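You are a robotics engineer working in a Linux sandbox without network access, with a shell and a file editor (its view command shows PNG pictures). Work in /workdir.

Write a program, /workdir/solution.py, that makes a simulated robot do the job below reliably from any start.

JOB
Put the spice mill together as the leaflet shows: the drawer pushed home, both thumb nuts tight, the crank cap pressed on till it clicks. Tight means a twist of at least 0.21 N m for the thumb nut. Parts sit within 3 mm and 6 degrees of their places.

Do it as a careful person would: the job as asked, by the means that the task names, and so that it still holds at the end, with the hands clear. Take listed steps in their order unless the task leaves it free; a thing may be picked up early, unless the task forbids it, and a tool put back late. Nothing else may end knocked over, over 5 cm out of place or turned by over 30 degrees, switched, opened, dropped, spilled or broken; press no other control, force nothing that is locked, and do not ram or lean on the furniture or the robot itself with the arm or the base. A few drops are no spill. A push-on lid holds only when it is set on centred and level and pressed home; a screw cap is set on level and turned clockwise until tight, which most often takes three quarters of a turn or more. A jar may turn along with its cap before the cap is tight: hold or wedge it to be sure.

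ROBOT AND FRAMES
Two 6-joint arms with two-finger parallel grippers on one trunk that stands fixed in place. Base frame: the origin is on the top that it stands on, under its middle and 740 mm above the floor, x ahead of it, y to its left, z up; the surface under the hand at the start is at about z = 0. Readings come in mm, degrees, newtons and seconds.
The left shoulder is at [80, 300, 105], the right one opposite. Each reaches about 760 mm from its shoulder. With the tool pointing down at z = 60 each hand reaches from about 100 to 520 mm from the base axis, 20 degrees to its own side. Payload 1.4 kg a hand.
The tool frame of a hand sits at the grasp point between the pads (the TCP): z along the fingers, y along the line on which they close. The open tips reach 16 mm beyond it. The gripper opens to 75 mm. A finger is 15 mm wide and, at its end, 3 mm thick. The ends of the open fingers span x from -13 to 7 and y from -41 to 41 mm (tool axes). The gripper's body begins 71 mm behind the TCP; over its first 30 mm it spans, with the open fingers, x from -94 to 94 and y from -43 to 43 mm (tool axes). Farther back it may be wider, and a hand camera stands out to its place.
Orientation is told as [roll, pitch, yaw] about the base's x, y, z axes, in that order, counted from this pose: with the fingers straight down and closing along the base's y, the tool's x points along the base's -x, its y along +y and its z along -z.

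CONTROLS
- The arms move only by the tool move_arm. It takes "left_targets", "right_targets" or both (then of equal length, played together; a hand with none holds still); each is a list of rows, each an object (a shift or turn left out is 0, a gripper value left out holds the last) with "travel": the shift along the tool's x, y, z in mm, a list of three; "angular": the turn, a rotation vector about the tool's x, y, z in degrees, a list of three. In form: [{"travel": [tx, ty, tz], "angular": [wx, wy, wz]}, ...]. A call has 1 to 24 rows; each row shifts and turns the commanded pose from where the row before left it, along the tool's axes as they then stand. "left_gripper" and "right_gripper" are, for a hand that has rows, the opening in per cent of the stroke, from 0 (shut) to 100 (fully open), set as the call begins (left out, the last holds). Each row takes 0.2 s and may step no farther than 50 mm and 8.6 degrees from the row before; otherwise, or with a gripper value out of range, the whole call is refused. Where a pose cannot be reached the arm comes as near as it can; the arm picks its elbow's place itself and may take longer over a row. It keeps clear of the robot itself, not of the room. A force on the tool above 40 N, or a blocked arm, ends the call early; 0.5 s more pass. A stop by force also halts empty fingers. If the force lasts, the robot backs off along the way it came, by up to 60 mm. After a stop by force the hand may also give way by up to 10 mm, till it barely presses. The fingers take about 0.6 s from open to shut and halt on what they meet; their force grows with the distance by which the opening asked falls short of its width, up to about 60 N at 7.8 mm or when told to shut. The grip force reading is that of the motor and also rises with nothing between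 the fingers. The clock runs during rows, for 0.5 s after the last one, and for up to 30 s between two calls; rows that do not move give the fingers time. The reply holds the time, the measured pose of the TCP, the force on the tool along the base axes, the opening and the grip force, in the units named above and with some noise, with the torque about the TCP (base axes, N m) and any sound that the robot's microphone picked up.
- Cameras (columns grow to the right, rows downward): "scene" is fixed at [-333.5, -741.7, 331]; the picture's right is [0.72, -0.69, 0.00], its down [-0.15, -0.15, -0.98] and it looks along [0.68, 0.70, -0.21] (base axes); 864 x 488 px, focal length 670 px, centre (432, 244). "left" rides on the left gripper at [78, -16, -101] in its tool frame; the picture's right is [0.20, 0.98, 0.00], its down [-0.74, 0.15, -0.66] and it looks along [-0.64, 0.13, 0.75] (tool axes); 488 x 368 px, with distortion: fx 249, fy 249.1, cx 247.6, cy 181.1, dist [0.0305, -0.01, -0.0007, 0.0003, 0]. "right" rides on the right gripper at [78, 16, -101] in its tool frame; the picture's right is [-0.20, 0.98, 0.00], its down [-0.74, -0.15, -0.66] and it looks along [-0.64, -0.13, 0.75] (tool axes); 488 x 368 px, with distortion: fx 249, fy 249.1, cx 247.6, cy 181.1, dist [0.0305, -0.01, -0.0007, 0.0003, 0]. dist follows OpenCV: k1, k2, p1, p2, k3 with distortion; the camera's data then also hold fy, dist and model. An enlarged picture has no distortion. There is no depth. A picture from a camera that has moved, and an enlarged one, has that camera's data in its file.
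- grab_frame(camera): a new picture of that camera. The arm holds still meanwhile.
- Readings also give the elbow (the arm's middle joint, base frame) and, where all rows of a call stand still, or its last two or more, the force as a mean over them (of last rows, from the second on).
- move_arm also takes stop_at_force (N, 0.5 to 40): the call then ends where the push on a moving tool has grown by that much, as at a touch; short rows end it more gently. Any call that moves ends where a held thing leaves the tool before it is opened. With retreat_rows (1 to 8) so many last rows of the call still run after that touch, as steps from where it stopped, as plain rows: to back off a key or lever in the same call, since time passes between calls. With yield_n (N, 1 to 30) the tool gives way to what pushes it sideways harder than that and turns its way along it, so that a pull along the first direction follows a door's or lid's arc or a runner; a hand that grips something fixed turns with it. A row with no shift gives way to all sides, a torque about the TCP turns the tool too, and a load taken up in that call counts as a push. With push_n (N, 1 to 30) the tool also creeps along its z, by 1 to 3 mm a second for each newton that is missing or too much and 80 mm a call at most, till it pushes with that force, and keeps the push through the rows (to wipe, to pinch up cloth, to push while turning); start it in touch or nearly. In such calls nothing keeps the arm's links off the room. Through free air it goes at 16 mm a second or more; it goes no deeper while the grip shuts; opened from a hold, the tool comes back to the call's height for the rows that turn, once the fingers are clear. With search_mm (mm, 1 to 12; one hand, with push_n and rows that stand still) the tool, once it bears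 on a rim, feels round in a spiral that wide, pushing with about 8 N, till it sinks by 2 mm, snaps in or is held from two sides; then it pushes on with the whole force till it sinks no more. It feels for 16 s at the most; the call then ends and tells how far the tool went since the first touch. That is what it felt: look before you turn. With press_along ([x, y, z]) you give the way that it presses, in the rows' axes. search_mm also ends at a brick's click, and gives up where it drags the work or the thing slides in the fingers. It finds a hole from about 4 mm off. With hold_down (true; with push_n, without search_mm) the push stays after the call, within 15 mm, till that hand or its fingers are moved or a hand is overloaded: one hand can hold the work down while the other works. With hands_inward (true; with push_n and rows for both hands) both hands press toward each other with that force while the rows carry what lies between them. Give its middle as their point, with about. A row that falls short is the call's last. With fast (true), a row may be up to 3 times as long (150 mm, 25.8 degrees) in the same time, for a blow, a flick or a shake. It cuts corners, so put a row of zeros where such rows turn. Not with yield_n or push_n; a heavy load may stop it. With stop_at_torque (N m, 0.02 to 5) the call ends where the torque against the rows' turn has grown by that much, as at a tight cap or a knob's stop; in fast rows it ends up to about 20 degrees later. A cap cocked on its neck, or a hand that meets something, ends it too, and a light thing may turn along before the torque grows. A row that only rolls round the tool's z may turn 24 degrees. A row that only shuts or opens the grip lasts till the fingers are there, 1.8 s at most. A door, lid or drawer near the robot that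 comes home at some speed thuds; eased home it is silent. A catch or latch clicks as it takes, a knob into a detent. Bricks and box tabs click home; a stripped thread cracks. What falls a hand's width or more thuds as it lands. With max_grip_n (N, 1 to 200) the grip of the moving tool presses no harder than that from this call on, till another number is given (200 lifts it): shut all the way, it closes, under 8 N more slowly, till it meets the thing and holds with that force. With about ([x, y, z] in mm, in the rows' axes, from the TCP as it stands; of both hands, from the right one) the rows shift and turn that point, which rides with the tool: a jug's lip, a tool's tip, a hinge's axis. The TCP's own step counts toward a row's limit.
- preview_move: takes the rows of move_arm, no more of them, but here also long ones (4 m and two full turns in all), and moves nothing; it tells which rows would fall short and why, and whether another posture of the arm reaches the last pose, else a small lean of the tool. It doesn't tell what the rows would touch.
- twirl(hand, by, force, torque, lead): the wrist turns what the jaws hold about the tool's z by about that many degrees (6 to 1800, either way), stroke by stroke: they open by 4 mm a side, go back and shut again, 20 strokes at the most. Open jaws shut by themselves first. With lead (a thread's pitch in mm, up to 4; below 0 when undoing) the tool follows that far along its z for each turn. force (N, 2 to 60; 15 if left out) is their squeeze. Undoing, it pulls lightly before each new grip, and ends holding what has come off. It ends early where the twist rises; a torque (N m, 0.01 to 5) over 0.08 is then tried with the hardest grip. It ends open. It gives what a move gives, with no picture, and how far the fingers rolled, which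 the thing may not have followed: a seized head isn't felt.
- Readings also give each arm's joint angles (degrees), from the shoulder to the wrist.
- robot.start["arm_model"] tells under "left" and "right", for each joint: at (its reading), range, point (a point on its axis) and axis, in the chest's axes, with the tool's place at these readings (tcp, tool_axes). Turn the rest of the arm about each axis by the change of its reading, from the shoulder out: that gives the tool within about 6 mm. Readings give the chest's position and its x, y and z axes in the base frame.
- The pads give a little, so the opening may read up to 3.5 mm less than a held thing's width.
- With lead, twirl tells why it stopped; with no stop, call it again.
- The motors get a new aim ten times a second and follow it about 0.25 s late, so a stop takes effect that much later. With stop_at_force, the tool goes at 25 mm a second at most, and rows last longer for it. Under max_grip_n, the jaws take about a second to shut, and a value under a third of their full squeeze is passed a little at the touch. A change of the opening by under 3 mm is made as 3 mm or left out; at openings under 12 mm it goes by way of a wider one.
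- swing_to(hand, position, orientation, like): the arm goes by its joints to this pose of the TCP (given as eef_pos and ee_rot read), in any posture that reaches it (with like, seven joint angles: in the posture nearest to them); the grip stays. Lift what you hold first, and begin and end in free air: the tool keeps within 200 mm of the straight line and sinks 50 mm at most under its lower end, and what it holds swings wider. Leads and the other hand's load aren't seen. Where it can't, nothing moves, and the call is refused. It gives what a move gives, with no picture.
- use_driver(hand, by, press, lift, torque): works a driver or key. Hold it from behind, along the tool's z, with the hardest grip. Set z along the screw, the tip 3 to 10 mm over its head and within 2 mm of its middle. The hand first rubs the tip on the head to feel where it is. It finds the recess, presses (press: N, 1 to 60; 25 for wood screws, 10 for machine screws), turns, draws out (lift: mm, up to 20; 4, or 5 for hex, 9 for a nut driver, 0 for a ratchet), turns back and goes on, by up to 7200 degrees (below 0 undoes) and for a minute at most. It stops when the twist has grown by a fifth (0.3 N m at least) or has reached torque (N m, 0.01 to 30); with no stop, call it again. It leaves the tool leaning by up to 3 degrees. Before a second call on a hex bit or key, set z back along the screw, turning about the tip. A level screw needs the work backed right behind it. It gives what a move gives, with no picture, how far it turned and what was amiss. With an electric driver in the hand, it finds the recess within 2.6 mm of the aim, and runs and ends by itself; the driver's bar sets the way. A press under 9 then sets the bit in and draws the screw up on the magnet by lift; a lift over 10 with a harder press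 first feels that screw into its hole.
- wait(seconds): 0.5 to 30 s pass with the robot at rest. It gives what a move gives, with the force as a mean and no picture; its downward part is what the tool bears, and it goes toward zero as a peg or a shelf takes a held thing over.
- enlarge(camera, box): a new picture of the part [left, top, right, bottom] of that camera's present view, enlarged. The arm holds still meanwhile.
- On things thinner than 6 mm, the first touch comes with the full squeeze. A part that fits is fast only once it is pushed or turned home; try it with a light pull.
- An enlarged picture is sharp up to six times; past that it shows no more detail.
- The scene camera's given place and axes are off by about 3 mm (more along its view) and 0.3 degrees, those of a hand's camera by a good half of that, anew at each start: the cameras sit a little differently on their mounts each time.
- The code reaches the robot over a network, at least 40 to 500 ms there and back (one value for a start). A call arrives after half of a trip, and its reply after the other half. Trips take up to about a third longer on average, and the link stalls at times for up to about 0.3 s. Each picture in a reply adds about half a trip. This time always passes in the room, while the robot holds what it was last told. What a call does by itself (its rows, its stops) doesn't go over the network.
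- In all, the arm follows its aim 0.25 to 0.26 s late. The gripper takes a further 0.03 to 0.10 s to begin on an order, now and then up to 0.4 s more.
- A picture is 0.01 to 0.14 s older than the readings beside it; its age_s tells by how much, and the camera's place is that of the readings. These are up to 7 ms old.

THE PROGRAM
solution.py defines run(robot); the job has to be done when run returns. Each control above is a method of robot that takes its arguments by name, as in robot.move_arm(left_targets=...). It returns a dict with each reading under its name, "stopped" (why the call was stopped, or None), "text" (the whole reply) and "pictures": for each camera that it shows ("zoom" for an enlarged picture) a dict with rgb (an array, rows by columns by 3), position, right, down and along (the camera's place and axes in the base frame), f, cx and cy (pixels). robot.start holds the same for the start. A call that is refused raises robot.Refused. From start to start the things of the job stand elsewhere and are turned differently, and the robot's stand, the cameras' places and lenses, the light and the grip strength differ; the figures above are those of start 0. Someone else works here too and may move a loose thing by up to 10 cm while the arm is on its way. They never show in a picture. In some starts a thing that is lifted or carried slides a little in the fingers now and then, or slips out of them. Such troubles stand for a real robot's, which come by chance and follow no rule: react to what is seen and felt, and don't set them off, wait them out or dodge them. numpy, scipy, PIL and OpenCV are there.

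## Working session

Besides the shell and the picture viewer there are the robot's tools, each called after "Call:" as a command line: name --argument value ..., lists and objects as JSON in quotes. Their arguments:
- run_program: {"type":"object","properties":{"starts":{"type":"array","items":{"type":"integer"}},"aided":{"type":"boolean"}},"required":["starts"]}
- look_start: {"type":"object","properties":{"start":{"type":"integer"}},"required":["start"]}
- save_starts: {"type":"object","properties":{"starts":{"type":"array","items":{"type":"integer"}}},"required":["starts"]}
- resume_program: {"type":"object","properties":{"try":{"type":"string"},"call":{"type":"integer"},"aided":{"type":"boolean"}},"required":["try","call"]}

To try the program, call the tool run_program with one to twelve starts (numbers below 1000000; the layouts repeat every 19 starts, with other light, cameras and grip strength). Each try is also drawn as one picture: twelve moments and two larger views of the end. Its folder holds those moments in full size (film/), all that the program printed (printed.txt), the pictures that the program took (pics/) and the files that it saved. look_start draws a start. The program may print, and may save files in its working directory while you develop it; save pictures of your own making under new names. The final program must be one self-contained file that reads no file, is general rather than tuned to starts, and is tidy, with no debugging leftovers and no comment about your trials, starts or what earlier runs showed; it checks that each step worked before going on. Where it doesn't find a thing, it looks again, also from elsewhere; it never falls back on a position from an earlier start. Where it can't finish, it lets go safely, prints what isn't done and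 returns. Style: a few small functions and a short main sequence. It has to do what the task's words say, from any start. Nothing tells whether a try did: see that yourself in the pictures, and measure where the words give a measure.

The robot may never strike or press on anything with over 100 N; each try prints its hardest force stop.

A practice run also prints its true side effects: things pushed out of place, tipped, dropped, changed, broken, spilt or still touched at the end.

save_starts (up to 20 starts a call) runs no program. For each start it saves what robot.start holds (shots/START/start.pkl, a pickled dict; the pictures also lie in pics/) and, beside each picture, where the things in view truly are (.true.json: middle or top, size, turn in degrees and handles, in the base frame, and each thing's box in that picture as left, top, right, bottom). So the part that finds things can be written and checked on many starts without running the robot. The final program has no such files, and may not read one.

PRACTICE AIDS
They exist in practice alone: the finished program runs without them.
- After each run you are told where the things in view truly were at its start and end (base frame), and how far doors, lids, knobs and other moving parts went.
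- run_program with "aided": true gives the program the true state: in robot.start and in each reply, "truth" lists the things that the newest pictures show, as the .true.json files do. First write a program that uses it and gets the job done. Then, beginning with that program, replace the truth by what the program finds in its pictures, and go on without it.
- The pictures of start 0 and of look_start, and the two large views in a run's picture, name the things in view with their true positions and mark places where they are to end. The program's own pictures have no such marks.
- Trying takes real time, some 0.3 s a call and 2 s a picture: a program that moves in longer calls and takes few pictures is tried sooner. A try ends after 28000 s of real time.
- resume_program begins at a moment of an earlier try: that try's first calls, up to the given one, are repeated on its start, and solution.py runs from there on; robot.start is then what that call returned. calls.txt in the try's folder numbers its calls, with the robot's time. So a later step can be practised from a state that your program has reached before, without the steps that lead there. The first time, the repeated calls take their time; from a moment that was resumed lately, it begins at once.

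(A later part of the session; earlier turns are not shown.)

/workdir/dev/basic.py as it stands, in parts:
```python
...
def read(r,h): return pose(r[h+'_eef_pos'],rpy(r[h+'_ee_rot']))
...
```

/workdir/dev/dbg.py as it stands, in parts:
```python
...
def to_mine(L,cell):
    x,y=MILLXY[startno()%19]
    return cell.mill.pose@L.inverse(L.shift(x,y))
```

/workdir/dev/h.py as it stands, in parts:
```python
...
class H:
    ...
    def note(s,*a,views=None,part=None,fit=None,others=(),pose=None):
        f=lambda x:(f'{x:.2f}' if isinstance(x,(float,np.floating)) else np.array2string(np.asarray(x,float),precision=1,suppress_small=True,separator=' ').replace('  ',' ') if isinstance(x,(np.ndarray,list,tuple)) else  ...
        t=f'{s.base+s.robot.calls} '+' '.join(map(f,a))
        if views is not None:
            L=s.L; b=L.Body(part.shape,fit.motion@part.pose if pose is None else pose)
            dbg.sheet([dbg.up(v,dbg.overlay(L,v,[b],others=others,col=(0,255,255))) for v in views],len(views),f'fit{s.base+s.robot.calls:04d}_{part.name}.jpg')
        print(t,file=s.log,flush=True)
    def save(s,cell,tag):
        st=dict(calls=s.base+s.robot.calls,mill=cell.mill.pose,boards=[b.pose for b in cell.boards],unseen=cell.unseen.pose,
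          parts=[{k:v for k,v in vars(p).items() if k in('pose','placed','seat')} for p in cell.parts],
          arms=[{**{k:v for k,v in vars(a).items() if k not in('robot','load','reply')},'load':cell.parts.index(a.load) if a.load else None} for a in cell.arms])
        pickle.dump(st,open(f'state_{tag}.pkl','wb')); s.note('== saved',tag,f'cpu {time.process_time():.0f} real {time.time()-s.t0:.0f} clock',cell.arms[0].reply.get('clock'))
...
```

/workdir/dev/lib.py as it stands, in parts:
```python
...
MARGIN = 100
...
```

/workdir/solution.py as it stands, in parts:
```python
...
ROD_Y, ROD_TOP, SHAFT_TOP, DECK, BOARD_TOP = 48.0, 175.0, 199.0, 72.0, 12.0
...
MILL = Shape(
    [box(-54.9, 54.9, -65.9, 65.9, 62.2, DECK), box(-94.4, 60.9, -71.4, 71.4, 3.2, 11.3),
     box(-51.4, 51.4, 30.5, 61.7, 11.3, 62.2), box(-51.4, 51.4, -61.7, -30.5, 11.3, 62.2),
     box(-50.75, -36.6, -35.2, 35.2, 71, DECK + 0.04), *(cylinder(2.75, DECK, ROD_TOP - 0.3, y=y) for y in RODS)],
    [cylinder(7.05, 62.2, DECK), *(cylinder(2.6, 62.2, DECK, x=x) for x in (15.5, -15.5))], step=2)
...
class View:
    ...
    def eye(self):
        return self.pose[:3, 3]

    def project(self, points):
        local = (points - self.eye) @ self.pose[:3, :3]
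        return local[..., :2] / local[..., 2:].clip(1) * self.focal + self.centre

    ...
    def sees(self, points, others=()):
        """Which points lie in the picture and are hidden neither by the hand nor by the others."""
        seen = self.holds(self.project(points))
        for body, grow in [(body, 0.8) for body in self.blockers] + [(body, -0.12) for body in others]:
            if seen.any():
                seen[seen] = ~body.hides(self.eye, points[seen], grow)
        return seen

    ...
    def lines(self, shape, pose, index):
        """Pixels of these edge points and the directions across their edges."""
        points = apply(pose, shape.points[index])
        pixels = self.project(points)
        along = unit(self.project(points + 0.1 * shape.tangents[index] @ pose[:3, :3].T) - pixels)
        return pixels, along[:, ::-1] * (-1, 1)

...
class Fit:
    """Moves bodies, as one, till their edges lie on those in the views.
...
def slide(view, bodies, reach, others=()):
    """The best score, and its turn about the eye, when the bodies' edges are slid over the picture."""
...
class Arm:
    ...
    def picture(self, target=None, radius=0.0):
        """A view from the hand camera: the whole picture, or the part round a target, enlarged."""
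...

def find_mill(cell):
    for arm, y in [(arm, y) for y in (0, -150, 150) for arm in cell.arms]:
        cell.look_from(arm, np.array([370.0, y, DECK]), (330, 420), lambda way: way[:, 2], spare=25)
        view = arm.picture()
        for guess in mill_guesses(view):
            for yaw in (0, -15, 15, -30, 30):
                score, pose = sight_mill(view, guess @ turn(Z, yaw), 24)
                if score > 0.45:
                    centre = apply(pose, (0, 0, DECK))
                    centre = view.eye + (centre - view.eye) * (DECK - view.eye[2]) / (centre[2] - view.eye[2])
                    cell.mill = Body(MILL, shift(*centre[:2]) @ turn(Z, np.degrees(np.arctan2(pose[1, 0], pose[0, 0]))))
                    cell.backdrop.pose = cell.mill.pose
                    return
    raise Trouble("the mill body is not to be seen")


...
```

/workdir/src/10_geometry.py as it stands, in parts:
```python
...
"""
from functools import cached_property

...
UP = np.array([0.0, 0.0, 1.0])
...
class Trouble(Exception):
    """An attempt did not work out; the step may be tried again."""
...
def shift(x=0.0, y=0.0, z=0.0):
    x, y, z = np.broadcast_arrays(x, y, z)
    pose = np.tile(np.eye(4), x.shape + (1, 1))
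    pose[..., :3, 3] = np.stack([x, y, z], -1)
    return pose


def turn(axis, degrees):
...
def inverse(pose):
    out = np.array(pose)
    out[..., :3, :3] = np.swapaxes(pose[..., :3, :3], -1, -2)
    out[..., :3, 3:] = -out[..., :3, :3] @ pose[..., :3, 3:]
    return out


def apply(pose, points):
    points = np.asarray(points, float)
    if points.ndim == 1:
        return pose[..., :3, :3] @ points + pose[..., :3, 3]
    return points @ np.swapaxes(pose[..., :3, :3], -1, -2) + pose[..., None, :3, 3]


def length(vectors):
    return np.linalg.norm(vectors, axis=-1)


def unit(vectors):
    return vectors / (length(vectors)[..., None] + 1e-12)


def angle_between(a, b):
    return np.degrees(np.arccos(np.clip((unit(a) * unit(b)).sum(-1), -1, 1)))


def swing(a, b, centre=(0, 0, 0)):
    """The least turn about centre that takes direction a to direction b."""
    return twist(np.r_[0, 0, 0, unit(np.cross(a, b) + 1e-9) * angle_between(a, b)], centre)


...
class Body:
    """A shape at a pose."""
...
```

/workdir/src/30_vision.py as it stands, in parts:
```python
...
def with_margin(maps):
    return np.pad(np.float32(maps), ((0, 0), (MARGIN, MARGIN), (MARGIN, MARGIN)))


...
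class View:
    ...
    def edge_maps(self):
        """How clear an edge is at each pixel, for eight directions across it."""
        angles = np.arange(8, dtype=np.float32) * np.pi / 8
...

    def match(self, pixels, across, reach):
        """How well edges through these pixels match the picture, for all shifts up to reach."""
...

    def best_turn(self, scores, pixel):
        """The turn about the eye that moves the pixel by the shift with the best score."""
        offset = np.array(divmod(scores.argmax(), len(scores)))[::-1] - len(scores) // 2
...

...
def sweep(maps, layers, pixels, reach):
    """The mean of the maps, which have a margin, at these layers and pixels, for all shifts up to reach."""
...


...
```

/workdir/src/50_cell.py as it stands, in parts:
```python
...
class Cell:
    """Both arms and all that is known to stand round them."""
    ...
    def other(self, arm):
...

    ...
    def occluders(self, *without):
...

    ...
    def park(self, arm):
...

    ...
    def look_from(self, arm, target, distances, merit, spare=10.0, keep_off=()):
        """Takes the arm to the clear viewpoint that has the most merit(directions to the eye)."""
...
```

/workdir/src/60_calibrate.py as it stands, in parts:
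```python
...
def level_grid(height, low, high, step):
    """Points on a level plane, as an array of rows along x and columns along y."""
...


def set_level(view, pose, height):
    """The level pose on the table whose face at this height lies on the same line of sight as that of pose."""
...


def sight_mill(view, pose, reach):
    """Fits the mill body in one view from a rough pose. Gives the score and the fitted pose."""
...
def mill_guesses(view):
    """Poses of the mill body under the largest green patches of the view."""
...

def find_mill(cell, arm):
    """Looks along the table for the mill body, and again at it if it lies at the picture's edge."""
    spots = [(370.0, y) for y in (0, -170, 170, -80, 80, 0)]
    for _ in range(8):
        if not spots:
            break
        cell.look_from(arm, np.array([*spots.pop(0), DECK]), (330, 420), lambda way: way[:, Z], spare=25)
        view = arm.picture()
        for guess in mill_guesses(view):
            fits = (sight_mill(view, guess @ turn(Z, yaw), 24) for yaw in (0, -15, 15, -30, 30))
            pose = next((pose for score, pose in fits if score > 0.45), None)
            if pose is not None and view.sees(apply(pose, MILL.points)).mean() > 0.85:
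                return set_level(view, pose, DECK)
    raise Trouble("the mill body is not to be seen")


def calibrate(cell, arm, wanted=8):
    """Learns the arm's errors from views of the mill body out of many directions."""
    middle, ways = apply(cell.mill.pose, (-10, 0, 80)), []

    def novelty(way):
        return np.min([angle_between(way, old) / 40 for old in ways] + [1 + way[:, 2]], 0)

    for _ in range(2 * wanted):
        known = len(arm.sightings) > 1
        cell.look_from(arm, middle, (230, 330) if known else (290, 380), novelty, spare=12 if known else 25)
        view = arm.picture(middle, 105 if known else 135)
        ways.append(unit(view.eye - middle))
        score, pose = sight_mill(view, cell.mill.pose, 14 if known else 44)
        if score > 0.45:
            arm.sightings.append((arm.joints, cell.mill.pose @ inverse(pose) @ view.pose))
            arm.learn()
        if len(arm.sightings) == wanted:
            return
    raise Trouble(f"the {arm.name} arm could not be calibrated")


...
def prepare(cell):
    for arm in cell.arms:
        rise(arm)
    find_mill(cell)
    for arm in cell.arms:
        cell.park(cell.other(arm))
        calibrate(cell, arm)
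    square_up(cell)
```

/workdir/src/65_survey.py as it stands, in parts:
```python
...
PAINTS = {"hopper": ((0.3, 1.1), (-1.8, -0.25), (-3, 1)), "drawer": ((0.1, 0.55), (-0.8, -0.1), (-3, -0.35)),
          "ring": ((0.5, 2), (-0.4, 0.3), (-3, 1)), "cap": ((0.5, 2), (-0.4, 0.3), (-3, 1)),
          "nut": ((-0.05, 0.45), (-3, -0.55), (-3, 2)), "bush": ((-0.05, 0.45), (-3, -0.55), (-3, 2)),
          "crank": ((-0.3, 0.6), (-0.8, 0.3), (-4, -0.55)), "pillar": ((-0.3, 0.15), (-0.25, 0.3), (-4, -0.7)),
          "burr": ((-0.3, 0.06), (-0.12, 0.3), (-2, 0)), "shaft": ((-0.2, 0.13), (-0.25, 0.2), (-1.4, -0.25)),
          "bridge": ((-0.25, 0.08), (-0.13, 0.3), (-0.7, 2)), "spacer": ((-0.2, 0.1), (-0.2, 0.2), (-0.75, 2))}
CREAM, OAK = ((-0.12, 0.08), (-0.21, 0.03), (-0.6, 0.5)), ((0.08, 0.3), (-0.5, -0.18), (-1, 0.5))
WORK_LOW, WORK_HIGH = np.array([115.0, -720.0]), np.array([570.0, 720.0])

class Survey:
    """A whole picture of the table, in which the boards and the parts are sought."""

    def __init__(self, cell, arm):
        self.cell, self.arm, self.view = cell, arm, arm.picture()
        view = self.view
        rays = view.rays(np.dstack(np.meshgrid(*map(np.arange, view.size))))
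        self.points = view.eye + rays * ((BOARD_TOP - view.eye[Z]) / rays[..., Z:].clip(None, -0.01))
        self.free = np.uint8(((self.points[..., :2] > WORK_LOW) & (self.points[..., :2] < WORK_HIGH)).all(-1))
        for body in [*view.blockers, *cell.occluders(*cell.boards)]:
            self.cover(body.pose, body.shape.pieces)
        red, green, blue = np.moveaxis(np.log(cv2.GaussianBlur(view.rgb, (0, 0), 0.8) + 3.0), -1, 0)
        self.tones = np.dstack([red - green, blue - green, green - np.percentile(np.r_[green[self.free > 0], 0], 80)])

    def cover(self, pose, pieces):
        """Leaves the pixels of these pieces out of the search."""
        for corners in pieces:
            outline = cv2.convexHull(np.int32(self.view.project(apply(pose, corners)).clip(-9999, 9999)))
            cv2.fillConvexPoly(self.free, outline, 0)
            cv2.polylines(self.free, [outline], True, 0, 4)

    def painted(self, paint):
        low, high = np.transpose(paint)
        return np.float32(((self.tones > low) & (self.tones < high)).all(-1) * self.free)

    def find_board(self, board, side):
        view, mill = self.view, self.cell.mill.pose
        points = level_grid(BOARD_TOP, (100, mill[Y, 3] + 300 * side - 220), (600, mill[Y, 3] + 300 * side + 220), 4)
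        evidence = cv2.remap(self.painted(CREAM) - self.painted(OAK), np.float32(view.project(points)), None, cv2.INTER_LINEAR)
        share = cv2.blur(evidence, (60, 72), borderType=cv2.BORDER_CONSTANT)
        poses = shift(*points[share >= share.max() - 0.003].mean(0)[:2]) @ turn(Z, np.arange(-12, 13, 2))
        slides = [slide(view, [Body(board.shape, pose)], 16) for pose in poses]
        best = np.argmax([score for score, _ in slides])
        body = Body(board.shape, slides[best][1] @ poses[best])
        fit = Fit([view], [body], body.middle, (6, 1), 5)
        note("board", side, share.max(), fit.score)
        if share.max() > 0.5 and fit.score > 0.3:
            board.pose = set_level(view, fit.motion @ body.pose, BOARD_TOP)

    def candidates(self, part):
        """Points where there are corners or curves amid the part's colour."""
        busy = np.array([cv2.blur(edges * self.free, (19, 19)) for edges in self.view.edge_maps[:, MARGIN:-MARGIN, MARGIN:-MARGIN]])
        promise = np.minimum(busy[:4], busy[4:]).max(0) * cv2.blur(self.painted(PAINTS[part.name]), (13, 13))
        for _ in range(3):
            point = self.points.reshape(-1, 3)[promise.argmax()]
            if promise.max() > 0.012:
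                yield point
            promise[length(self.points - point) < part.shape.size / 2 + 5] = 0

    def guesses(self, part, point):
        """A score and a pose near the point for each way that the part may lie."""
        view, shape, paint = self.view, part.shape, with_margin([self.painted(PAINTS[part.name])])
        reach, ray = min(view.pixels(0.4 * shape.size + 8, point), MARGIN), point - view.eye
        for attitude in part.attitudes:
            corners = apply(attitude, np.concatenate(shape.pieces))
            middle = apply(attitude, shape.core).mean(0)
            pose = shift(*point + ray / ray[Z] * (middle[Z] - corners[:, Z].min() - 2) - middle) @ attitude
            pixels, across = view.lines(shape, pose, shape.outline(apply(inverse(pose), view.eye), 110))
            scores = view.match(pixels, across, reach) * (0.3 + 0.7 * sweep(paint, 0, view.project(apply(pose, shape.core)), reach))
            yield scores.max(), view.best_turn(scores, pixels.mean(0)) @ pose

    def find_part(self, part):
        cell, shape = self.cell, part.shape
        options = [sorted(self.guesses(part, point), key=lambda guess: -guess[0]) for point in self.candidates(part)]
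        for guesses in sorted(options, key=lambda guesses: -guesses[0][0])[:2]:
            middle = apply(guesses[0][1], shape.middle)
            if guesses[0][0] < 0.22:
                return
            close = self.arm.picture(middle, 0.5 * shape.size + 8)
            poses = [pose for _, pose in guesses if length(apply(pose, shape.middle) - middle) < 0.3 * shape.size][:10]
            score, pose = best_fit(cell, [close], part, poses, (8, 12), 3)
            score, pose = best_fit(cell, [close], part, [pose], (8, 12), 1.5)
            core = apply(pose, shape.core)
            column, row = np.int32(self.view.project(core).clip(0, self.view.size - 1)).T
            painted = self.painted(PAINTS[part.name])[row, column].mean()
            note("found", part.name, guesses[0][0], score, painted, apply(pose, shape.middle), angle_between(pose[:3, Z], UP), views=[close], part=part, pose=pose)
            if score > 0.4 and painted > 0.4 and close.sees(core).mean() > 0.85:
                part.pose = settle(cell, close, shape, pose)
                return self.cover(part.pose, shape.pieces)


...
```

View /tmp/a.png

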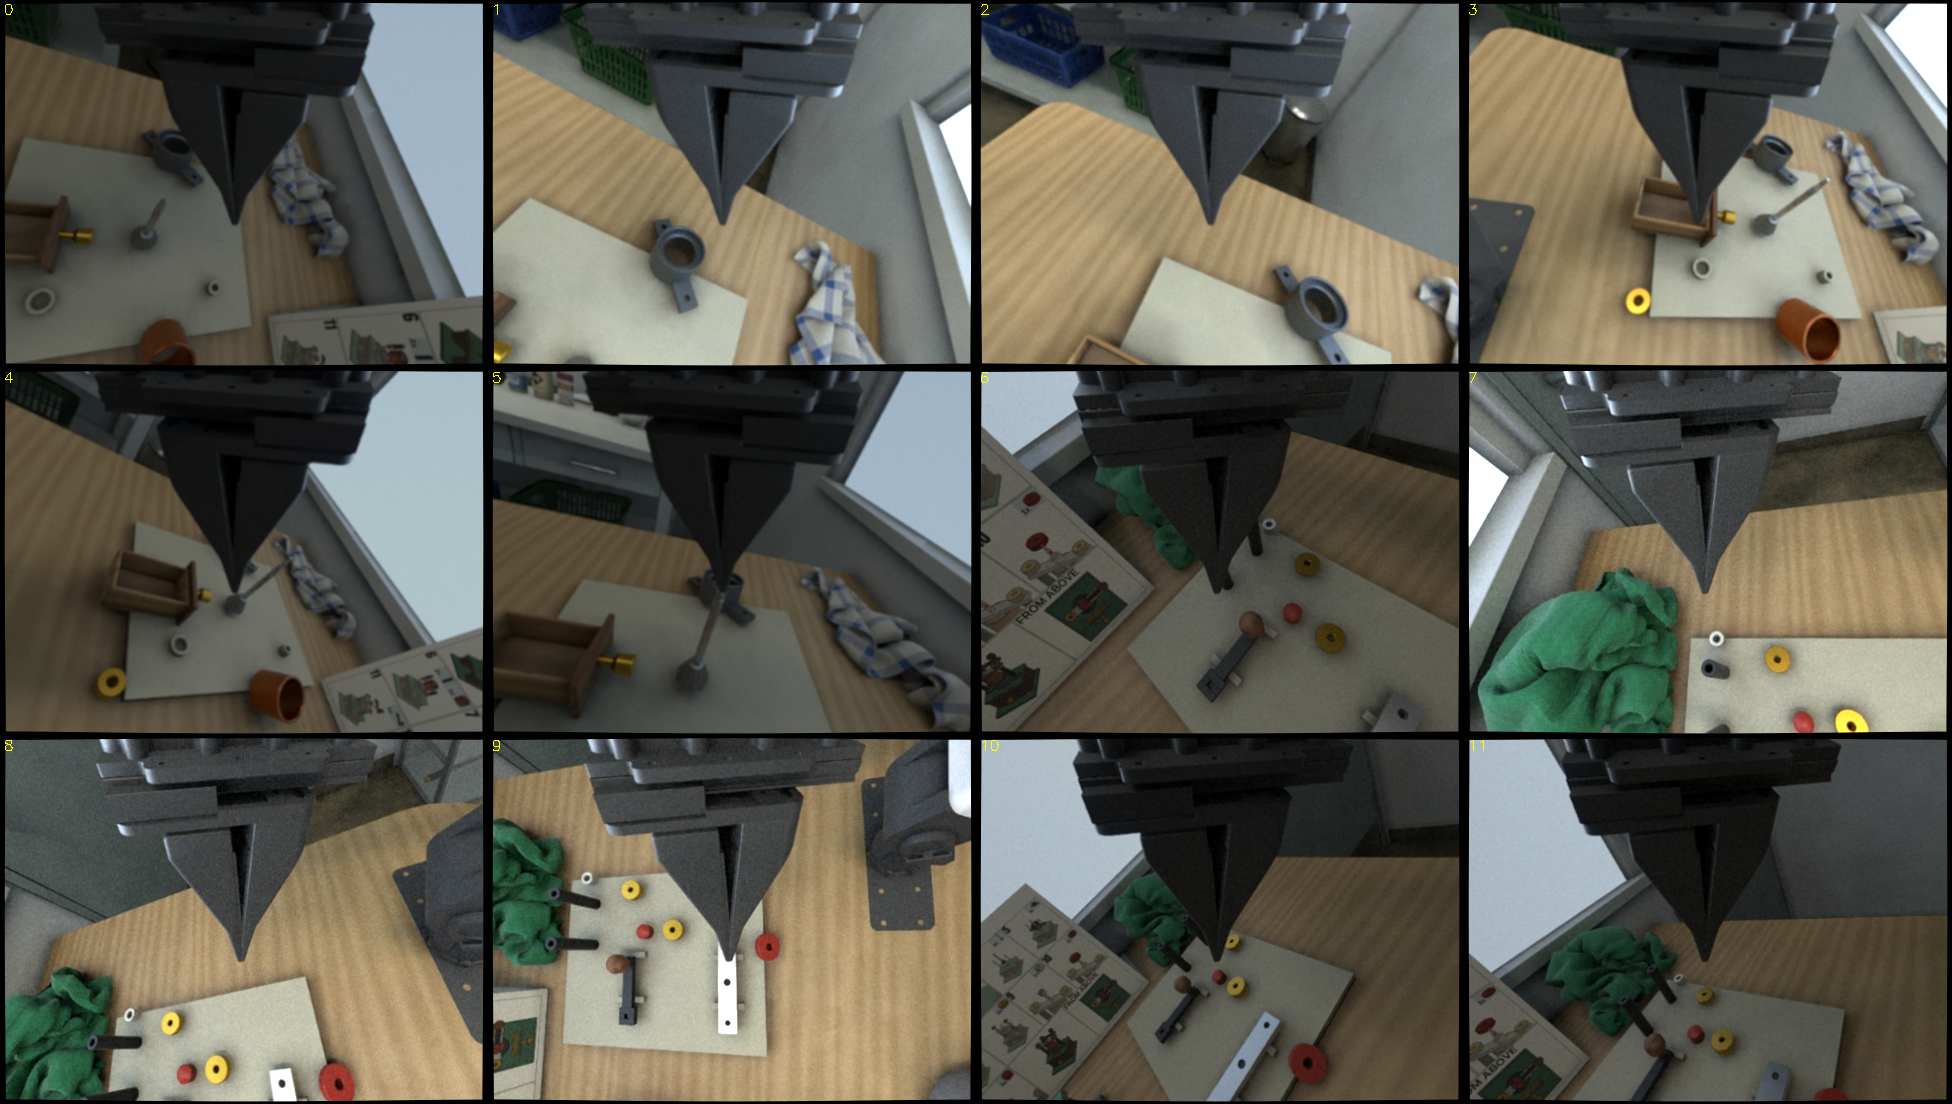

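```bash
cd /workdir && python3 - <<'E'
import re
p='src/65_survey.py'; s=open(p).read()
i=s.index('class Survey:')
s=s[:i]+'''class Survey:
    """A whole picture of the table, in which the boards and the parts are sought within reach of a spot."""

    def __init__(self, cell, arm, spot, reach):
        self.cell, self.arm, self.view = cell, arm, arm.picture()
        view = self.view
        rays = view.rays(np.dstack(np.meshgrid(*map(np.arange, view.size))))
        self.points = view.eye + rays * ((BOARD_TOP - view.eye[Z]) / rays[..., Z:].clip(None, -0.01))
        in_work = ((self.points[..., :2] > WORK_LOW) & (self.points[..., :2] < WORK_HIGH)).all(-1)
        self.free = np.uint8(in_work & (length(self.points - spot) < reach))
        for body in [*view.blockers, *cell.occluders(*cell.boards)]:
            self.cover(body.pose, body.shape.pieces)
        red, green, blue = np.moveaxis(np.log(cv2.GaussianBlur(view.rgb, (0, 0), 0.8) + 3.0), -1, 0)
        self.tones = np.dstack([red - green, blue - green, green - np.percentile(np.r_[green[self.free > 0], 0], 80)])

    def cover(self, pose, pieces):
        """Leaves the pixels of these pieces out of the search."""
        for corners in pieces:
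            outline = cv2.convexHull(np.int32(self.view.project(apply(pose, corners)).clip(-9999, 9999)))
            cv2.fillConvexPoly(self.free, outline, 0)
            cv2.polylines(self.free, [outline], True, 0, 4)

    def painted(self, paint):
        low, high = np.transpose(paint)
        return np.float32(((self.tones > low) & (self.tones < high)).all(-1) * self.free)

    def find_board(self, board, spot):
        view, points = self.view, level_grid(BOARD_TOP, spot[:2] - 240, spot[:2] + 240, 4)
        evidence = cv2.remap(self.painted(CREAM) - self.painted(OAK), np.float32(view.project(points)), None, cv2.INTER_LINEAR)
        share = cv2.blur(evidence, (60, 72), borderType=cv2.BORDER_CONSTANT)
        poses = shift(*points[share >= share.max() - 0.003].mean(0)[:2]) @ turn(Z, np.arange(-12, 13, 2))
        slides = [slide(view, [Body(board.shape, pose)], 16) for pose in poses]
        best = np.argmax([score for score, _ in slides])
        body = Body(board.shape, slides[best][1] @ poses[best])
        fit = Fit([view], [body], body.middle, (6, 1), 5)
        note("board", share.max(), fit.score, views=[view], part=body, fit=fit)
        if share.max() > 0.5 and fit.score > 0.3:
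            board.pose = set_level(view, fit.motion @ body.pose, BOARD_TOP)

    def candidates(self, part):
        """Points where there are corners or curves amid the part's colour."""
        busy = np.array([cv2.blur(edges * self.free, (19, 19)) for edges in self.view.edge_maps[:, MARGIN:-MARGIN, MARGIN:-MARGIN]])
        promise = np.minimum(busy[:4], busy[4:]).max(0) * cv2.blur(self.painted(PAINTS[part.name]), (13, 13))
        for _ in range(3):
            point = self.points.reshape(-1, 3)[promise.argmax()]
            if promise.max() > 0.012:
                yield point
            promise[length(self.points - point) < part.shape.size / 2 + 5] = 0

    def guesses(self, part, point):
        """A score and a pose near the point for each way that the part may lie."""
        view, shape, paint = self.view, part.shape, with_margin([self.painted(PAINTS[part.name])])
        reach, ray = min(view.pixels(0.4 * shape.size + 8, point), MARGIN), point - view.eye
        for attitude in part.attitudes:
            corners = apply(attitude, np.concatenate(shape.pieces))
            middle = apply(attitude, shape.core).mean(0)
            pose = shift(*point + ray / ray[Z] * (middle[Z] - corners[:, Z].min() - 2) - middle) @ attitude
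            pixels, across = view.lines(shape, pose, shape.outline(apply(inverse(pose), view.eye), 110))
            scores = view.match(pixels, across, reach) * (0.3 + 0.7 * sweep(paint, 0, view.project(apply(pose, shape.core)), reach))
            yield scores.max(), view.best_turn(scores, pixels.mean(0)) @ pose

    def matches(self, part):
        """For the likeliest places, the score of the part's best fit, the close-up and the poses that fit it."""
        shape = part.shape
        options = [sorted(self.guesses(part, point), key=lambda guess: -guess[0]) for point in self.candidates(part)]
        for guesses in options:
            middle = apply(guesses[0][1], shape.middle)
            if guesses[0][0] > max(0.25, *(0.8 * rival[0][0] for rival in options)):
                close = self.arm.picture(middle, 0.5 * shape.size + 8)
                poses = [pose for _, pose in guesses if length(apply(pose, shape.middle) - middle) < 0.3 * shape.size][:10]
                fits = sorted((fitted(self.cell, [close], part, pose, (6, 12), 3) for pose in poses), key=lambda fit: -fit[0])
                score, pose = fits[0]
                note("match", part.name, guesses[0][0], score, close.sees(apply(pose, shape.core)).mean(), sunk(self.cell, shape, pose), apply(pose, shape.middle), angle_between(pose[:3, Z], UP), views=[close], part=part, pose=pose)
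                if score > 0.27 and close.sees(apply(pose, shape.core)).mean() > 0.75:
                    yield score, close, [pose for _, pose in fits]

    def find_parts(self, parts):
        """Gives each part that has a match its pose, and lists the parts with their close-ups and poses."""
        for part in sorted(parts, key=lambda part: list(PAINTS).index(part.name)):
            _, close, poses = max(self.matches(part), key=lambda match: match[0], default=[None] * 3)
            if close:
                part.pose = poses[0]
                self.cover(part.pose, part.shape.pieces)
                yield part, close, poses


def fitted(cell, views, part, pose, spread, doubt):
    """The score and the pose of a fit of the part that begins at this pose."""
    fit = Fit(views, [Body(part.shape, pose)], apply(pose, part.shape.middle), spread, doubt, cell.occluders(part))
    return fit.score, fit.motion @ pose


def sunk(cell, shape, pose):
    """How deep the shape lies in the table, a board or the rests on it."""
    points, ground = apply(pose, shape.points), 0
    for board in (board for board in cell.boards if board.pose is not None):
        local = apply(inverse(board.pose), points)[:, :2]
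        for low, high in ((piece.min(0), piece.max(0)) for piece in board.shape.pieces if len(piece) == 8):
            ground = np.maximum(ground, high[Z] * ((local > low[:2] + 2) & (local < high[:2] - 2)).all(1))
    return (ground - points[:, Z]).max()


def crossing(cell, part, pose, first, second):
    """Fits the part, seen at this pose in the first view, where the lines of sight of both views cross."""
    middle = apply(pose, part.shape.middle)
    slid = slide(second, [Body(part.shape, pose)], second.pixels(14, middle), cell.occluders(part))[1]
    rays = np.array([middle - first.eye, apply(slid, middle) - second.eye])
    here, there = [first.eye, second.eye] + rays * np.linalg.lstsq(rays.T * (1, -1), second.eye - first.eye, rcond=None)[0][:, None]
    second = copy(second)
    second.pose = shift(*here - there) @ second.pose
    score, pose = fitted(cell, [first, second], part, shift(*here - middle) @ pose, (4, 10), 2)
    return score, shift(*(there - here) / 2) @ pose, length(here - there), second, pose


def confirm(cell, arm, part, first, poses):
    """Looks at a match from another side. Gives the part's pose, resting on the ground, if it is there."""
    shape, way = part.shape, unit(first.eye - part.middle)
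    cell.look_from(arm, part.middle, (200, 380), lambda ways: np.minimum(angle_between(ways, way) / 50, 1) + ways[:, Z])
    second = arm.picture(part.middle, 0.5 * shape.size + 16)
    score, pose, gap, second, raw = max((crossing(cell, part, pose, first, second) for pose in poses), key=lambda fit: fit[0])
    note("confirm", part.name, score, [fitted(cell, [v], part, raw, (0.01, 0.01), 0.1)[0] * 100 for v in (first, second)], gap, sunk(cell, shape, pose), angle_between(way, second.eye - part.middle), apply(pose, shape.middle), angle_between(pose[:3, Z], UP), views=[first, second], part=part, pose=raw)
    plumb = UP * np.sign(pose[Z, Z])
    if angle_between(pose[:3, Z], plumb) < 4:
        pose = swing(pose[:3, Z], plumb, apply(pose, shape.middle)) @ pose
    depth = sunk(cell, shape, pose)
    if score > 0.3 and gap < 8 and -12 < depth < 7:
        return shift(z=depth * (depth > -5)) @ pose


def search(cell, parts, spot, board=None):
    """Looks round a spot, from one place after another, till it has found the parts and the board."""
    points = level_grid(BOARD_TOP, WORK_LOW + 60, WORK_HIGH - 60, 20).reshape(-1, 3)
    interest, ways = np.exp(-length(points - spot) / 150), [UP * -1]
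    for look in range(12):
        target = points[interest.argmax()]
        interest[length(points - target) < 30] *= 0.5
        try:
            arm = cell.overlook(target, lambda way: way[:, Z] + np.min([angle_between(way, old) for old in ways], 0).clip(0, 25) / 80)
            survey = Survey(cell, arm, spot, 290 + 20 * look)
            interest[survey.view.sees(points, cell.occluders(*cell.boards))] *= 0.3
            ways.append(unit(survey.view.eye - target))
            note("look", look, target, ways[-1] * 10)
            if board and board.pose is None:
                survey.find_board(board, spot)
            if board and board.pose is None:
                continue
            for known in (board for board in cell.boards if board.pose is not None):
                survey.cover(known.pose, known.shape.pieces[1:])
            for part, close, poses in list(survey.find_parts(part for part in parts if part.pose is None)):
                part.pose = confirm(cell, arm, part, close, poses)
        except Trouble as trouble:
            note("trouble", str(trouble))
            continue
        if all(part.pose is not None for part in parts):
            return
    raise Trouble("not to be found: " + ", ".join(part.name for part in parts if part.pose is None))


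def survey_table(cell):
    """Finds the boards on either side of the mill and the parts that go with them."""
    for board, parts, side in zip(cell.boards, (cell.parts[:5], cell.parts[5:]), (1, -1)):
        search(cell, parts, apply(cell.mill.pose, (-30, 300 * side, BOARD_TOP)), board)
    cell.unseen.pose = None
'''
open(p,'w').write(s)

p='src/10_geometry.py'; s=open(p).read()
s=s.replace("from functools import","from copy import copy\nfrom functools import"); open(p,'w').write(s)

p='src/50_cell.py'; s=open(p).read()
s=s.rstrip('\n')+'''

    def overlook(self, target, merit):
        """Takes the nearer arm to where it sees the target from afar, and gives that arm."""
        arm = self.arms[int(target[Y] < 0)]
        self.park(self.other(arm))
        self.look_from(arm, target, (310, 420), merit, spare=20)
        return arm
'''
open(p,'w').write(s)

p='src/60_calibrate.py'; s=open(p).read()
i=s.index('def find_mill'); j=s.index('def calibrate')
s=s[:i]+'''def find_mill(cell):
    """Looks along the table for the mill body, and gives its pose."""
    for x, y in ((370, 0), (370, -170), (370, 170), (320, -80), (320, 80), (420, -20), (370, -280), (370, 280)):
        view = cell.overlook(np.array([x, y, DECK]), lambda way: way[:, Z]).picture()
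        for guess in mill_guesses(view):
            fits = (sight_mill(view, guess @ turn(Z, yaw), 24) for yaw in (0, -15, 15, -30, 30))
            pose = next((pose for score, pose in fits if score > 0.45), None)
            if pose is not None and view.sees(apply(pose, MILL.points)).mean() > 0.85:
                return set_level(view, pose, DECK)
    raise Trouble("the mill body is not to be seen")


'''+s[j:]
s=s.replace("    find_mill(cell)\n","    cell.mill.pose = cell.backdrop.pose = find_mill(cell)\n")
open(p,'w').write(s)
E
cat > dev/t15.py <<'E'
def run(robot):
    import sys,traceback,pickle; sys.path.insert(0,'/workdir/dev')
    import h
    H=h.H(globals(),robot)
    cell=Cell(H.robot)
    try:
        prepare(cell); H.save(cell,'prep')
        survey_table(cell)
    except Exception: traceback.print_exc(file=sys.stdout)
    H.save(cell,'0'); H.compare(cell)
E
cat >> dev/h.py <<'E'
    def compare(s,cell):
        L=s.L; T=s.robot.truth; Wi=L.inverse(dbg.to_mine(L,cell)); out=[]
        pickle.dump(T,open('truth.pkl','wb'))
        for b,n in zip(cell.boards,('burr board','parts board')):
            t=[t for t in T if n in t['name']]
            out.append('board -' if b.pose is None or not t else f"board {np.round((Wi@b.pose)[:2,3]-t[0]['centre'][:2]).astype(int)}")
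        for p in cell.parts:
            ts=[t for t in T if truth.NAMES.get(t['name'])==p.name]
            if p.pose is None or not ts: out.append(f'{p.name} MISSING'); continue
            m=L.apply(Wi,p.middle); t=min(ts,key=lambda t:L.length(m-t['centre'])); e=m-t['centre']; tilt=L.angle_between(p.pose[:3,2],L.UP)
            dt=min(abs(tilt-t['tilt']),abs(180-tilt-t['tilt']) if p.name in L.REVERSIBLE else 999)
            out.append(f"{p.name} {np.round(e).astype(int)}"+(f" tilt {tilt:.0f}/{t['tilt']}" if dt>2 else ''))
        print(f'calls {s.robot.calls} cpu {time.process_time():.0f} real {time.time()-s.t0:.0f}',' | '.join(out),flush=True)
E
cat dev/build.py; python3 dev/build.py dev/t15.py && python3 -c "import ast;ast.parse(open('solution.py').read())"
```

```text
import glob,sys
src=''.join(open(f).read() for f in sorted(glob.glob('/workdir/src/*.py')))
open('/workdir/dev/lib.py','w').write(src)
if len(sys.argv)>1:
    extra='' if sys.argv[1]=='final' else '\n\n'+open(sys.argv[1]).read()
    open('/workdir/solution.py','w').write(src+extra)
print(src.count('\n'),'lines')
1564 lines
```

Call:
run_program --starts '[2,8]' --aided true

```text
start 2: the program ran to its end; ended at 166 s after 60 calls; force stops 0; side effects: none; picture: runs/043_start2/film.png
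truly, at the start (base frame, mm): spice drawer middle [259.0, 404.0, 35.0], turned 86.0 degrees; burr shaft middle [374.0, 403.0, 78.0], turned -46.0 degrees; ring burr middle [409.0, 537.0, 30.0], turned 130.0 degrees; copper hopper middle [403.0, 278.0, 33.0], turned 9.0 degrees; black pillar middle [470.0, -186.0, 48.0], turned -89.0 degrees; black pillar middle [471.0, -246.0, 48.0], turned -89.0 degrees; bridge bar middle [269.0, -139.0, 24.0], turned -89.0 degrees; white spacer middle [478.0, -283.0, 19.0], turned 52.0 degrees; red grind ring middle [220.0, -182.0, 14.0], turned 155.0 degrees; mill crank middle [404.0, -127.0, 41.0], turned -89.0 degrees; thumb nut middle [343.0, -205.0, 19.0], turned 77.0 degrees; thumb nut middle [407.0, -262.0, 19.0], turned 121.0 degrees; red crank cap middle [386.0, -203.0, 21.0], turned -121.0 degrees; cream burr board middle [373.0, 410.0, 14.0], turned -90.0 degrees; cream parts board middle [370.0, -167.0, 13.0], turned -89.0 degrees; mill body middle [371.0, 110.0, 87.0], turned -90.0 degrees
truly, at the end (base frame, mm): spice drawer middle [259.0, 404.0, 35.0], turned 86.0 degrees; brass bush middle [215.0, 304.0, 9.0], turned -180.0 degrees; burr shaft middle [374.0, 403.0, 78.0], turned -46.0 degrees; ring burr middle [409.0, 537.0, 30.0], turned 130.0 degrees; copper hopper middle [403.0, 278.0, 33.0], turned 9.0 degrees; black pillar middle [470.0, -186.0, 48.0], turned -89.0 degrees; black pillar middle [471.0, -246.0, 48.0], turned -89.0 degrees; bridge bar middle [269.0, -139.0, 24.0], turned -89.0 degrees; white spacer middle [478.0, -283.0, 19.0], turned 52.0 degrees; red grind ring middle [220.0, -182.0, 14.0], turned 155.0 degrees; mill crank middle [404.0, -127.0, 41.0], turned -89.0 degrees; thumb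 nut middle [343.0, -205.0, 19.0], turned 77.0 degrees; thumb nut middle [407.0, -262.0, 19.0], turned 121.0 degrees; red crank cap middle [386.0, -203.0, 21.0], turned -121.0 degrees; cream burr board middle [373.0, 410.0, 14.0], turned -90.0 degrees; mill body middle [371.0, 110.0, 87.0], turned -90.0 degrees
Traceback (most recent call last):
  File "solution.py", line 1574, in run
    survey_table(cell)
    ~~~~~~~~~~~~^^^^^^
  File "solution.py", line 1182, in survey_table
    search(cell, parts, apply(cell.mill.pose, (-30, 300 * side, BOARD_TOP)), board)
    ~~~~~~^^^^^^^^^^^^^^^^^^^^^^^^^^^^^^^^^^^^^^^^^^^^^^^^^^^^^^^^^^^^^^^^^^^^^^^^^
  File "solution.py", line 1164, in search
    survey.find_board(board, spot)
    ~~~~~~~~~~~~~~~~~^^^^^^^^^^^^^
  File "solution.py", line 1056, in find_board
    note("board", share.max(), fit.score, views=[view], part=body, fit=fit)
    ~~~~^^^^^^^^^^^^^^^^^^^^^^^^^^^^^^^^^^^^^^^^^^^^^^^^^^^^^^^^^^^^^^^^^^^
  File "/workdir/dev/h.py", line 18, in note
    dbg.sheet([dbg.up(v,dbg.overlay(L,v,[b],others=others,col=(0,255,255))) for v in views],len(views),f'fit{s.base+s.robot.calls:04d}_{part.name}.jpg')
                                                                                                                                        ^^^^^^^^^
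AttributeError: 'Body' object has no attribute 'name'
calls 60 cpu 15 real 140 board - | board - | drawer MISSING | bush MISSING | shaft MISSING | burr MISSING | hopper MISSING | pillar MISSING | pillar MISSING | bridge MISSING | nut MISSING | nut MISSING | spacer MISSING | ring MISSING | crank MISSING | cap MISSING

start 8: the program ran to its end; ended at 128 s after 52 calls; force stops 0; side effects: none; picture: runs/043_start8/film.png
truly, at the start (base frame, mm): spice drawer middle [257.0, 170.0, 35.0], turned -79.0 degrees; brass bush middle [210.0, -37.0, 9.0], turned 72.0 degrees; burr shaft middle [507.0, 0.0, 78.0], turned -19.0 degrees; ring burr middle [483.0, 241.0, 28.0], turned -158.0 degrees; copper hopper middle [377.0, 167.0, 36.0], turned 94.0 degrees; black pillar middle [473.0, -510.0, 48.0], turned -90.0 degrees; black pillar middle [473.0, -570.0, 48.0], turned -90.0 degrees; bridge bar middle [273.0, -460.0, 24.0], turned -90.0 degrees; white spacer middle [420.0, -580.0, 19.0], turned 27.0 degrees; red grind ring middle [166.0, -594.0, 5.0], turned -82.0 degrees; mill crank middle [408.0, -450.0, 41.0], turned -90.0 degrees; thumb nut middle [350.0, -409.0, 19.0], turned 67.0 degrees; thumb nut middle [339.0, -501.0, 19.0], turned 138.0 degrees; red crank cap middle [508.0, -562.0, 21.0], turned -64.0 degrees; cream burr board middle [373.0, 110.0, 14.0], turned -90.0 degrees; cream parts board middle [373.0, -490.0, 13.0], turned -90.0 degrees
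truly, at the end (base frame, mm): spice drawer middle [257.0, 170.0, 35.0], turned -79.0 degrees; brass bush middle [210.0, -37.0, 9.0], turned 72.0 degrees; burr shaft middle [507.0, 0.0, 78.0], turned -19.0 degrees; ring burr middle [483.0, 241.0, 28.0], turned -158.0 degrees; copper hopper middle [377.0, 167.0, 36.0], turned 94.0 degrees; black pillar middle [473.0, -510.0, 48.0], turned -90.0 degrees; black pillar middle [473.0, -570.0, 48.0], turned -90.0 degrees; bridge bar middle [273.0, -460.0, 24.0], turned -90.0 degrees; white spacer middle [420.0, -580.0, 19.0], turned 27.0 degrees; red grind ring middle [166.0, -594.0, 5.0], turned -82.0 degrees; mill crank middle [408.0, -450.0, 41.0], turned -90.0 degrees; thumb nut middle [350.0, -409.0, 19.0], turned 67.0 degrees; thumb nut middle [339.0, -501.0, 19.0], turned 138.0 degrees; red crank cap middle [508.0, -562.0, 21.0], turned -64.0 degrees; cream burr board middle [373.0, 110.0, 14.0], turned -90.0 degrees; cream parts board middle [373.0, -490.0, 13.0], turned -90.0 degrees
Traceback (most recent call last):
  File "solution.py", line 1574, in run
    survey_table(cell)
    ~~~~~~~~~~~~^^^^^^
  File "solution.py", line 1182, in survey_table
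    search(cell, parts, apply(cell.mill.pose, (-30, 300 * side, BOARD_TOP)), board)
    ~~~~~~^^^^^^^^^^^^^^^^^^^^^^^^^^^^^^^^^^^^^^^^^^^^^^^^^^^^^^^^^^^^^^^^^^^^^^^^^
  File "solution.py", line 1164, in search
    survey.find_board(board, spot)
    ~~~~~~~~~~~~~~~~~^^^^^^^^^^^^^
  File "solution.py", line 1056, in find_board
    note("board", share.max(), fit.score, views=[view], part=body, fit=fit)
    ~~~~^^^^^^^^^^^^^^^^^^^^^^^^^^^^^^^^^^^^^^^^^^^^^^^^^^^^^^^^^^^^^^^^^^^
  File "/workdir/dev/h.py", line 18, in note
    dbg.sheet([dbg.up(v,dbg.overlay(L,v,[b],others=others,col=(0,255,255))) for v in views],len(views),f'fit{s.base+s.robot.calls:04d}_{part.name}.jpg')
                                                                                                                                        ^^^^^^^^^
AttributeError: 'Body' object has no attribute 'name'
calls 52 cpu 9 real 111 board - | board - | drawer MISSING | bush MISSING | shaft MISSING | burr MISSING | hopper MISSING | pillar MISSING | pillar MISSING | bridge MISSING | nut MISSING | nut MISSING | spacer MISSING | ring MISSING | crank MISSING | cap MISSING
```

```bash
cd /workdir && sed -i "s/_{part.name}.jpg/_{getattr(part,\"name\",\"board\")}_{a[0]}.jpg/" dev/h.py && python3 - <<'E'
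p='/workdir/dev/t15.py'; s=open(p).read()
s=s.replace("    try:\n","""    G=globals(); conf=G['confirm']; recs=[]
    def spy(cell,arm,part,first,poses):
        pic=arm.picture; got=[]
        arm.picture=lambda *a:(got.append(pic(*a)),got[-1])[1]
        try: r=conf(cell,arm,part,first,poses)
        finally: del arm.picture
        slim=lambda v:dict(rgb=v.rgb,pose=v.pose,focal=v.focal,centre=v.centre,blockers=[b.pose for b in v.blockers])
        recs.append(dict(name=part.name,first=slim(first),second=slim(got[0]),poses=poses,result=r)); pickle.dump(recs,open('confirms.pkl','wb'))
        return r
    G['confirm']=spy
    try:
""")
open(p,'w').write(s)
E
python3 dev/build.py dev/t15.py
```

```text
1564 lines
```

Call:
run_program --starts '[2,8]' --aided true

```text
start 2: the program ran to its end; ended at 363 s after 130 calls; force stops 0; side effects: none; picture: runs/044_start2/film.png
truly, at the start (base frame, mm): spice drawer middle [259.0, 404.0, 35.0], turned 86.0 degrees; burr shaft middle [374.0, 403.0, 78.0], turned -46.0 degrees; ring burr middle [409.0, 537.0, 30.0], turned 130.0 degrees; copper hopper middle [403.0, 278.0, 33.0], turned 9.0 degrees; black pillar middle [470.0, -186.0, 48.0], turned -89.0 degrees; black pillar middle [471.0, -246.0, 48.0], turned -89.0 degrees; bridge bar middle [269.0, -139.0, 24.0], turned -89.0 degrees; white spacer middle [478.0, -283.0, 19.0], turned 52.0 degrees; red grind ring middle [220.0, -182.0, 14.0], turned 155.0 degrees; mill crank middle [404.0, -127.0, 41.0], turned -89.0 degrees; thumb nut middle [343.0, -205.0, 19.0], turned 77.0 degrees; thumb nut middle [407.0, -262.0, 19.0], turned 121.0 degrees; red crank cap middle [386.0, -203.0, 21.0], turned -121.0 degrees; cream burr board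 middle [373.0, 410.0, 14.0], turned -90.0 degrees; cream parts board middle [370.0, -167.0, 13.0], turned -89.0 degrees; mill body middle [371.0, 110.0, 87.0], turned -90.0 degrees
truly, at the end (base frame, mm): spice drawer middle [259.0, 404.0, 35.0], turned 86.0 degrees; burr shaft middle [374.0, 403.0, 78.0], turned -46.0 degrees; ring burr middle [409.0, 537.0, 30.0], turned 130.0 degrees; copper hopper middle [403.0, 278.0, 33.0], turned 9.0 degrees; black pillar middle [470.0, -186.0, 48.0], turned -89.0 degrees; black pillar middle [471.0, -246.0, 48.0], turned -89.0 degrees; bridge bar middle [269.0, -139.0, 24.0], turned -89.0 degrees; white spacer middle [478.0, -283.0, 19.0], turned 52.0 degrees; red grind ring middle [220.0, -182.0, 14.0], turned 155.0 degrees; mill crank middle [404.0, -127.0, 41.0], turned -89.0 degrees; thumb nut middle [343.0, -205.0, 19.0], turned 77.0 degrees; thumb nut middle [407.0, -262.0, 19.0], turned 121.0 degrees; red crank cap middle [386.0, -203.0, 21.0], turned -121.0 degrees; mill body middle [371.0, 110.0, 87.0], turned -90.0 degrees; cream burr board middle [373.0, 410.0, 14.0], turned -90.0 degrees; mill leaflet middle [647.0, 90.0, 133.0], turned -90.0 degrees
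Traceback (most recent call last):
  File "solution.py", line 1584, in run
    survey_table(cell)
    ~~~~~~~~~~~~^^^^^^
  File "solution.py", line 1182, in survey_table
    search(cell, parts, apply(cell.mill.pose, (-30, 300 * side, BOARD_TOP)), board)
    ~~~~~~^^^^^^^^^^^^^^^^^^^^^^^^^^^^^^^^^^^^^^^^^^^^^^^^^^^^^^^^^^^^^^^^^^^^^^^^^
  File "solution.py", line 1176, in search
    raise Trouble("not to be found: " + ", ".join(part.name for part in parts if part.pose is None))
<run_path>.Trouble: not to be found: crank
calls 130 cpu 100 real 407 board [4 2] | board [ 0 -1] | drawer [ 3 -2  6] tilt 10/0 | bush [2 2 4] | shaft [ 33  76 -20] tilt 38/0 | burr [ 13  14 -18] tilt 6/12 | hopper [1 0 1] | pillar [ 2 -1 -3] | pillar [-67  64 -16] tilt 71/0 | bridge [ -2 -49  -6] tilt 12/0 | nut [ 0 -1  1] tilt 3/0 | nut [-7  4  5] tilt 51/0 | spacer [ 79 167   3] tilt 85/0 | ring [0 0 2] | crank MISSING | cap [ 0 -1 -2]

start 8: the program ran to its end; ended at 307 s after 133 calls; force stops 0; side effects: none; picture: runs/044_start8/film.png
truly, at the start (base frame, mm): spice drawer middle [257.0, 170.0, 35.0], turned -79.0 degrees; brass bush middle [210.0, -37.0, 9.0], turned 72.0 degrees; burr shaft middle [507.0, 0.0, 78.0], turned -19.0 degrees; ring burr middle [483.0, 241.0, 28.0], turned -158.0 degrees; copper hopper middle [377.0, 167.0, 36.0], turned 94.0 degrees; black pillar middle [473.0, -510.0, 48.0], turned -90.0 degrees; black pillar middle [473.0, -570.0, 48.0], turned -90.0 degrees; bridge bar middle [273.0, -460.0, 24.0], turned -90.0 degrees; white spacer middle [420.0, -580.0, 19.0], turned 27.0 degrees; red grind ring middle [166.0, -594.0, 5.0], turned -82.0 degrees; mill crank middle [408.0, -450.0, 41.0], turned -90.0 degrees; thumb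 nut middle [350.0, -409.0, 19.0], turned 67.0 degrees; thumb nut middle [339.0, -501.0, 19.0], turned 138.0 degrees; red crank cap middle [508.0, -562.0, 21.0], turned -64.0 degrees; cream burr board middle [373.0, 110.0, 14.0], turned -90.0 degrees; cream parts board middle [373.0, -490.0, 13.0], turned -90.0 degrees
truly, at the end (base frame, mm): spice drawer middle [257.0, 170.0, 35.0], turned -79.0 degrees; brass bush middle [210.0, -37.0, 9.0], turned 72.0 degrees; burr shaft middle [507.0, 0.0, 78.0], turned -19.0 degrees; ring burr middle [483.0, 241.0, 28.0], turned -158.0 degrees; copper hopper middle [377.0, 167.0, 36.0], turned 94.0 degrees; black pillar middle [473.0, -510.0, 48.0], turned -90.0 degrees; black pillar middle [473.0, -570.0, 48.0], turned -90.0 degrees; bridge bar middle [273.0, -460.0, 24.0], turned -90.0 degrees; white spacer middle [420.0, -580.0, 19.0], turned 27.0 degrees; red grind ring middle [166.0, -594.0, 5.0], turned -82.0 degrees; mill crank middle [408.0, -450.0, 41.0], turned -90.0 degrees; thumb nut middle [350.0, -409.0, 19.0], turned 67.0 degrees; thumb nut middle [339.0, -501.0, 19.0], turned 138.0 degrees; red crank cap middle [508.0, -562.0, 21.0], turned -64.0 degrees; cream parts board middle [373.0, -490.0, 13.0], turned -90.0 degrees; mill body middle [371.0, -190.0, 87.0], turned -90.0 degrees
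Traceback (most recent call last):
  File "solution.py", line 1584, in run
    survey_table(cell)
    ~~~~~~~~~~~~^^^^^^
  File "solution.py", line 1182, in survey_table
    search(cell, parts, apply(cell.mill.pose, (-30, 300 * side, BOARD_TOP)), board)
    ~~~~~~^^^^^^^^^^^^^^^^^^^^^^^^^^^^^^^^^^^^^^^^^^^^^^^^^^^^^^^^^^^^^^^^^^^^^^^^^
  File "solution.py", line 1176, in search
    raise Trouble("not to be found: " + ", ".join(part.name for part in parts if part.pose is None))
<run_path>.Trouble: not to be found: crank
calls 133 cpu 114 real 383 board [ 2 -1] | board [ 3 -1] | drawer [33  6 -3] tilt 5/0 | bush [ 2  2 -9] tilt 6/180 | shaft [-6  7  7] tilt 3/0 | burr [ 6  2 -3] | hopper [ 1 -1  1] | pillar [ 24  -9 -11] tilt 16/0 | pillar [ 18  -9 -13] tilt 3/0 | bridge [192  67 -21] tilt 18/0 | nut [1 0 2] | nut [2 0 1] | spacer [-149  172    0] tilt 95/0 | ring [2 1 3] | crank MISSING | cap [ 3 -1  1]
```

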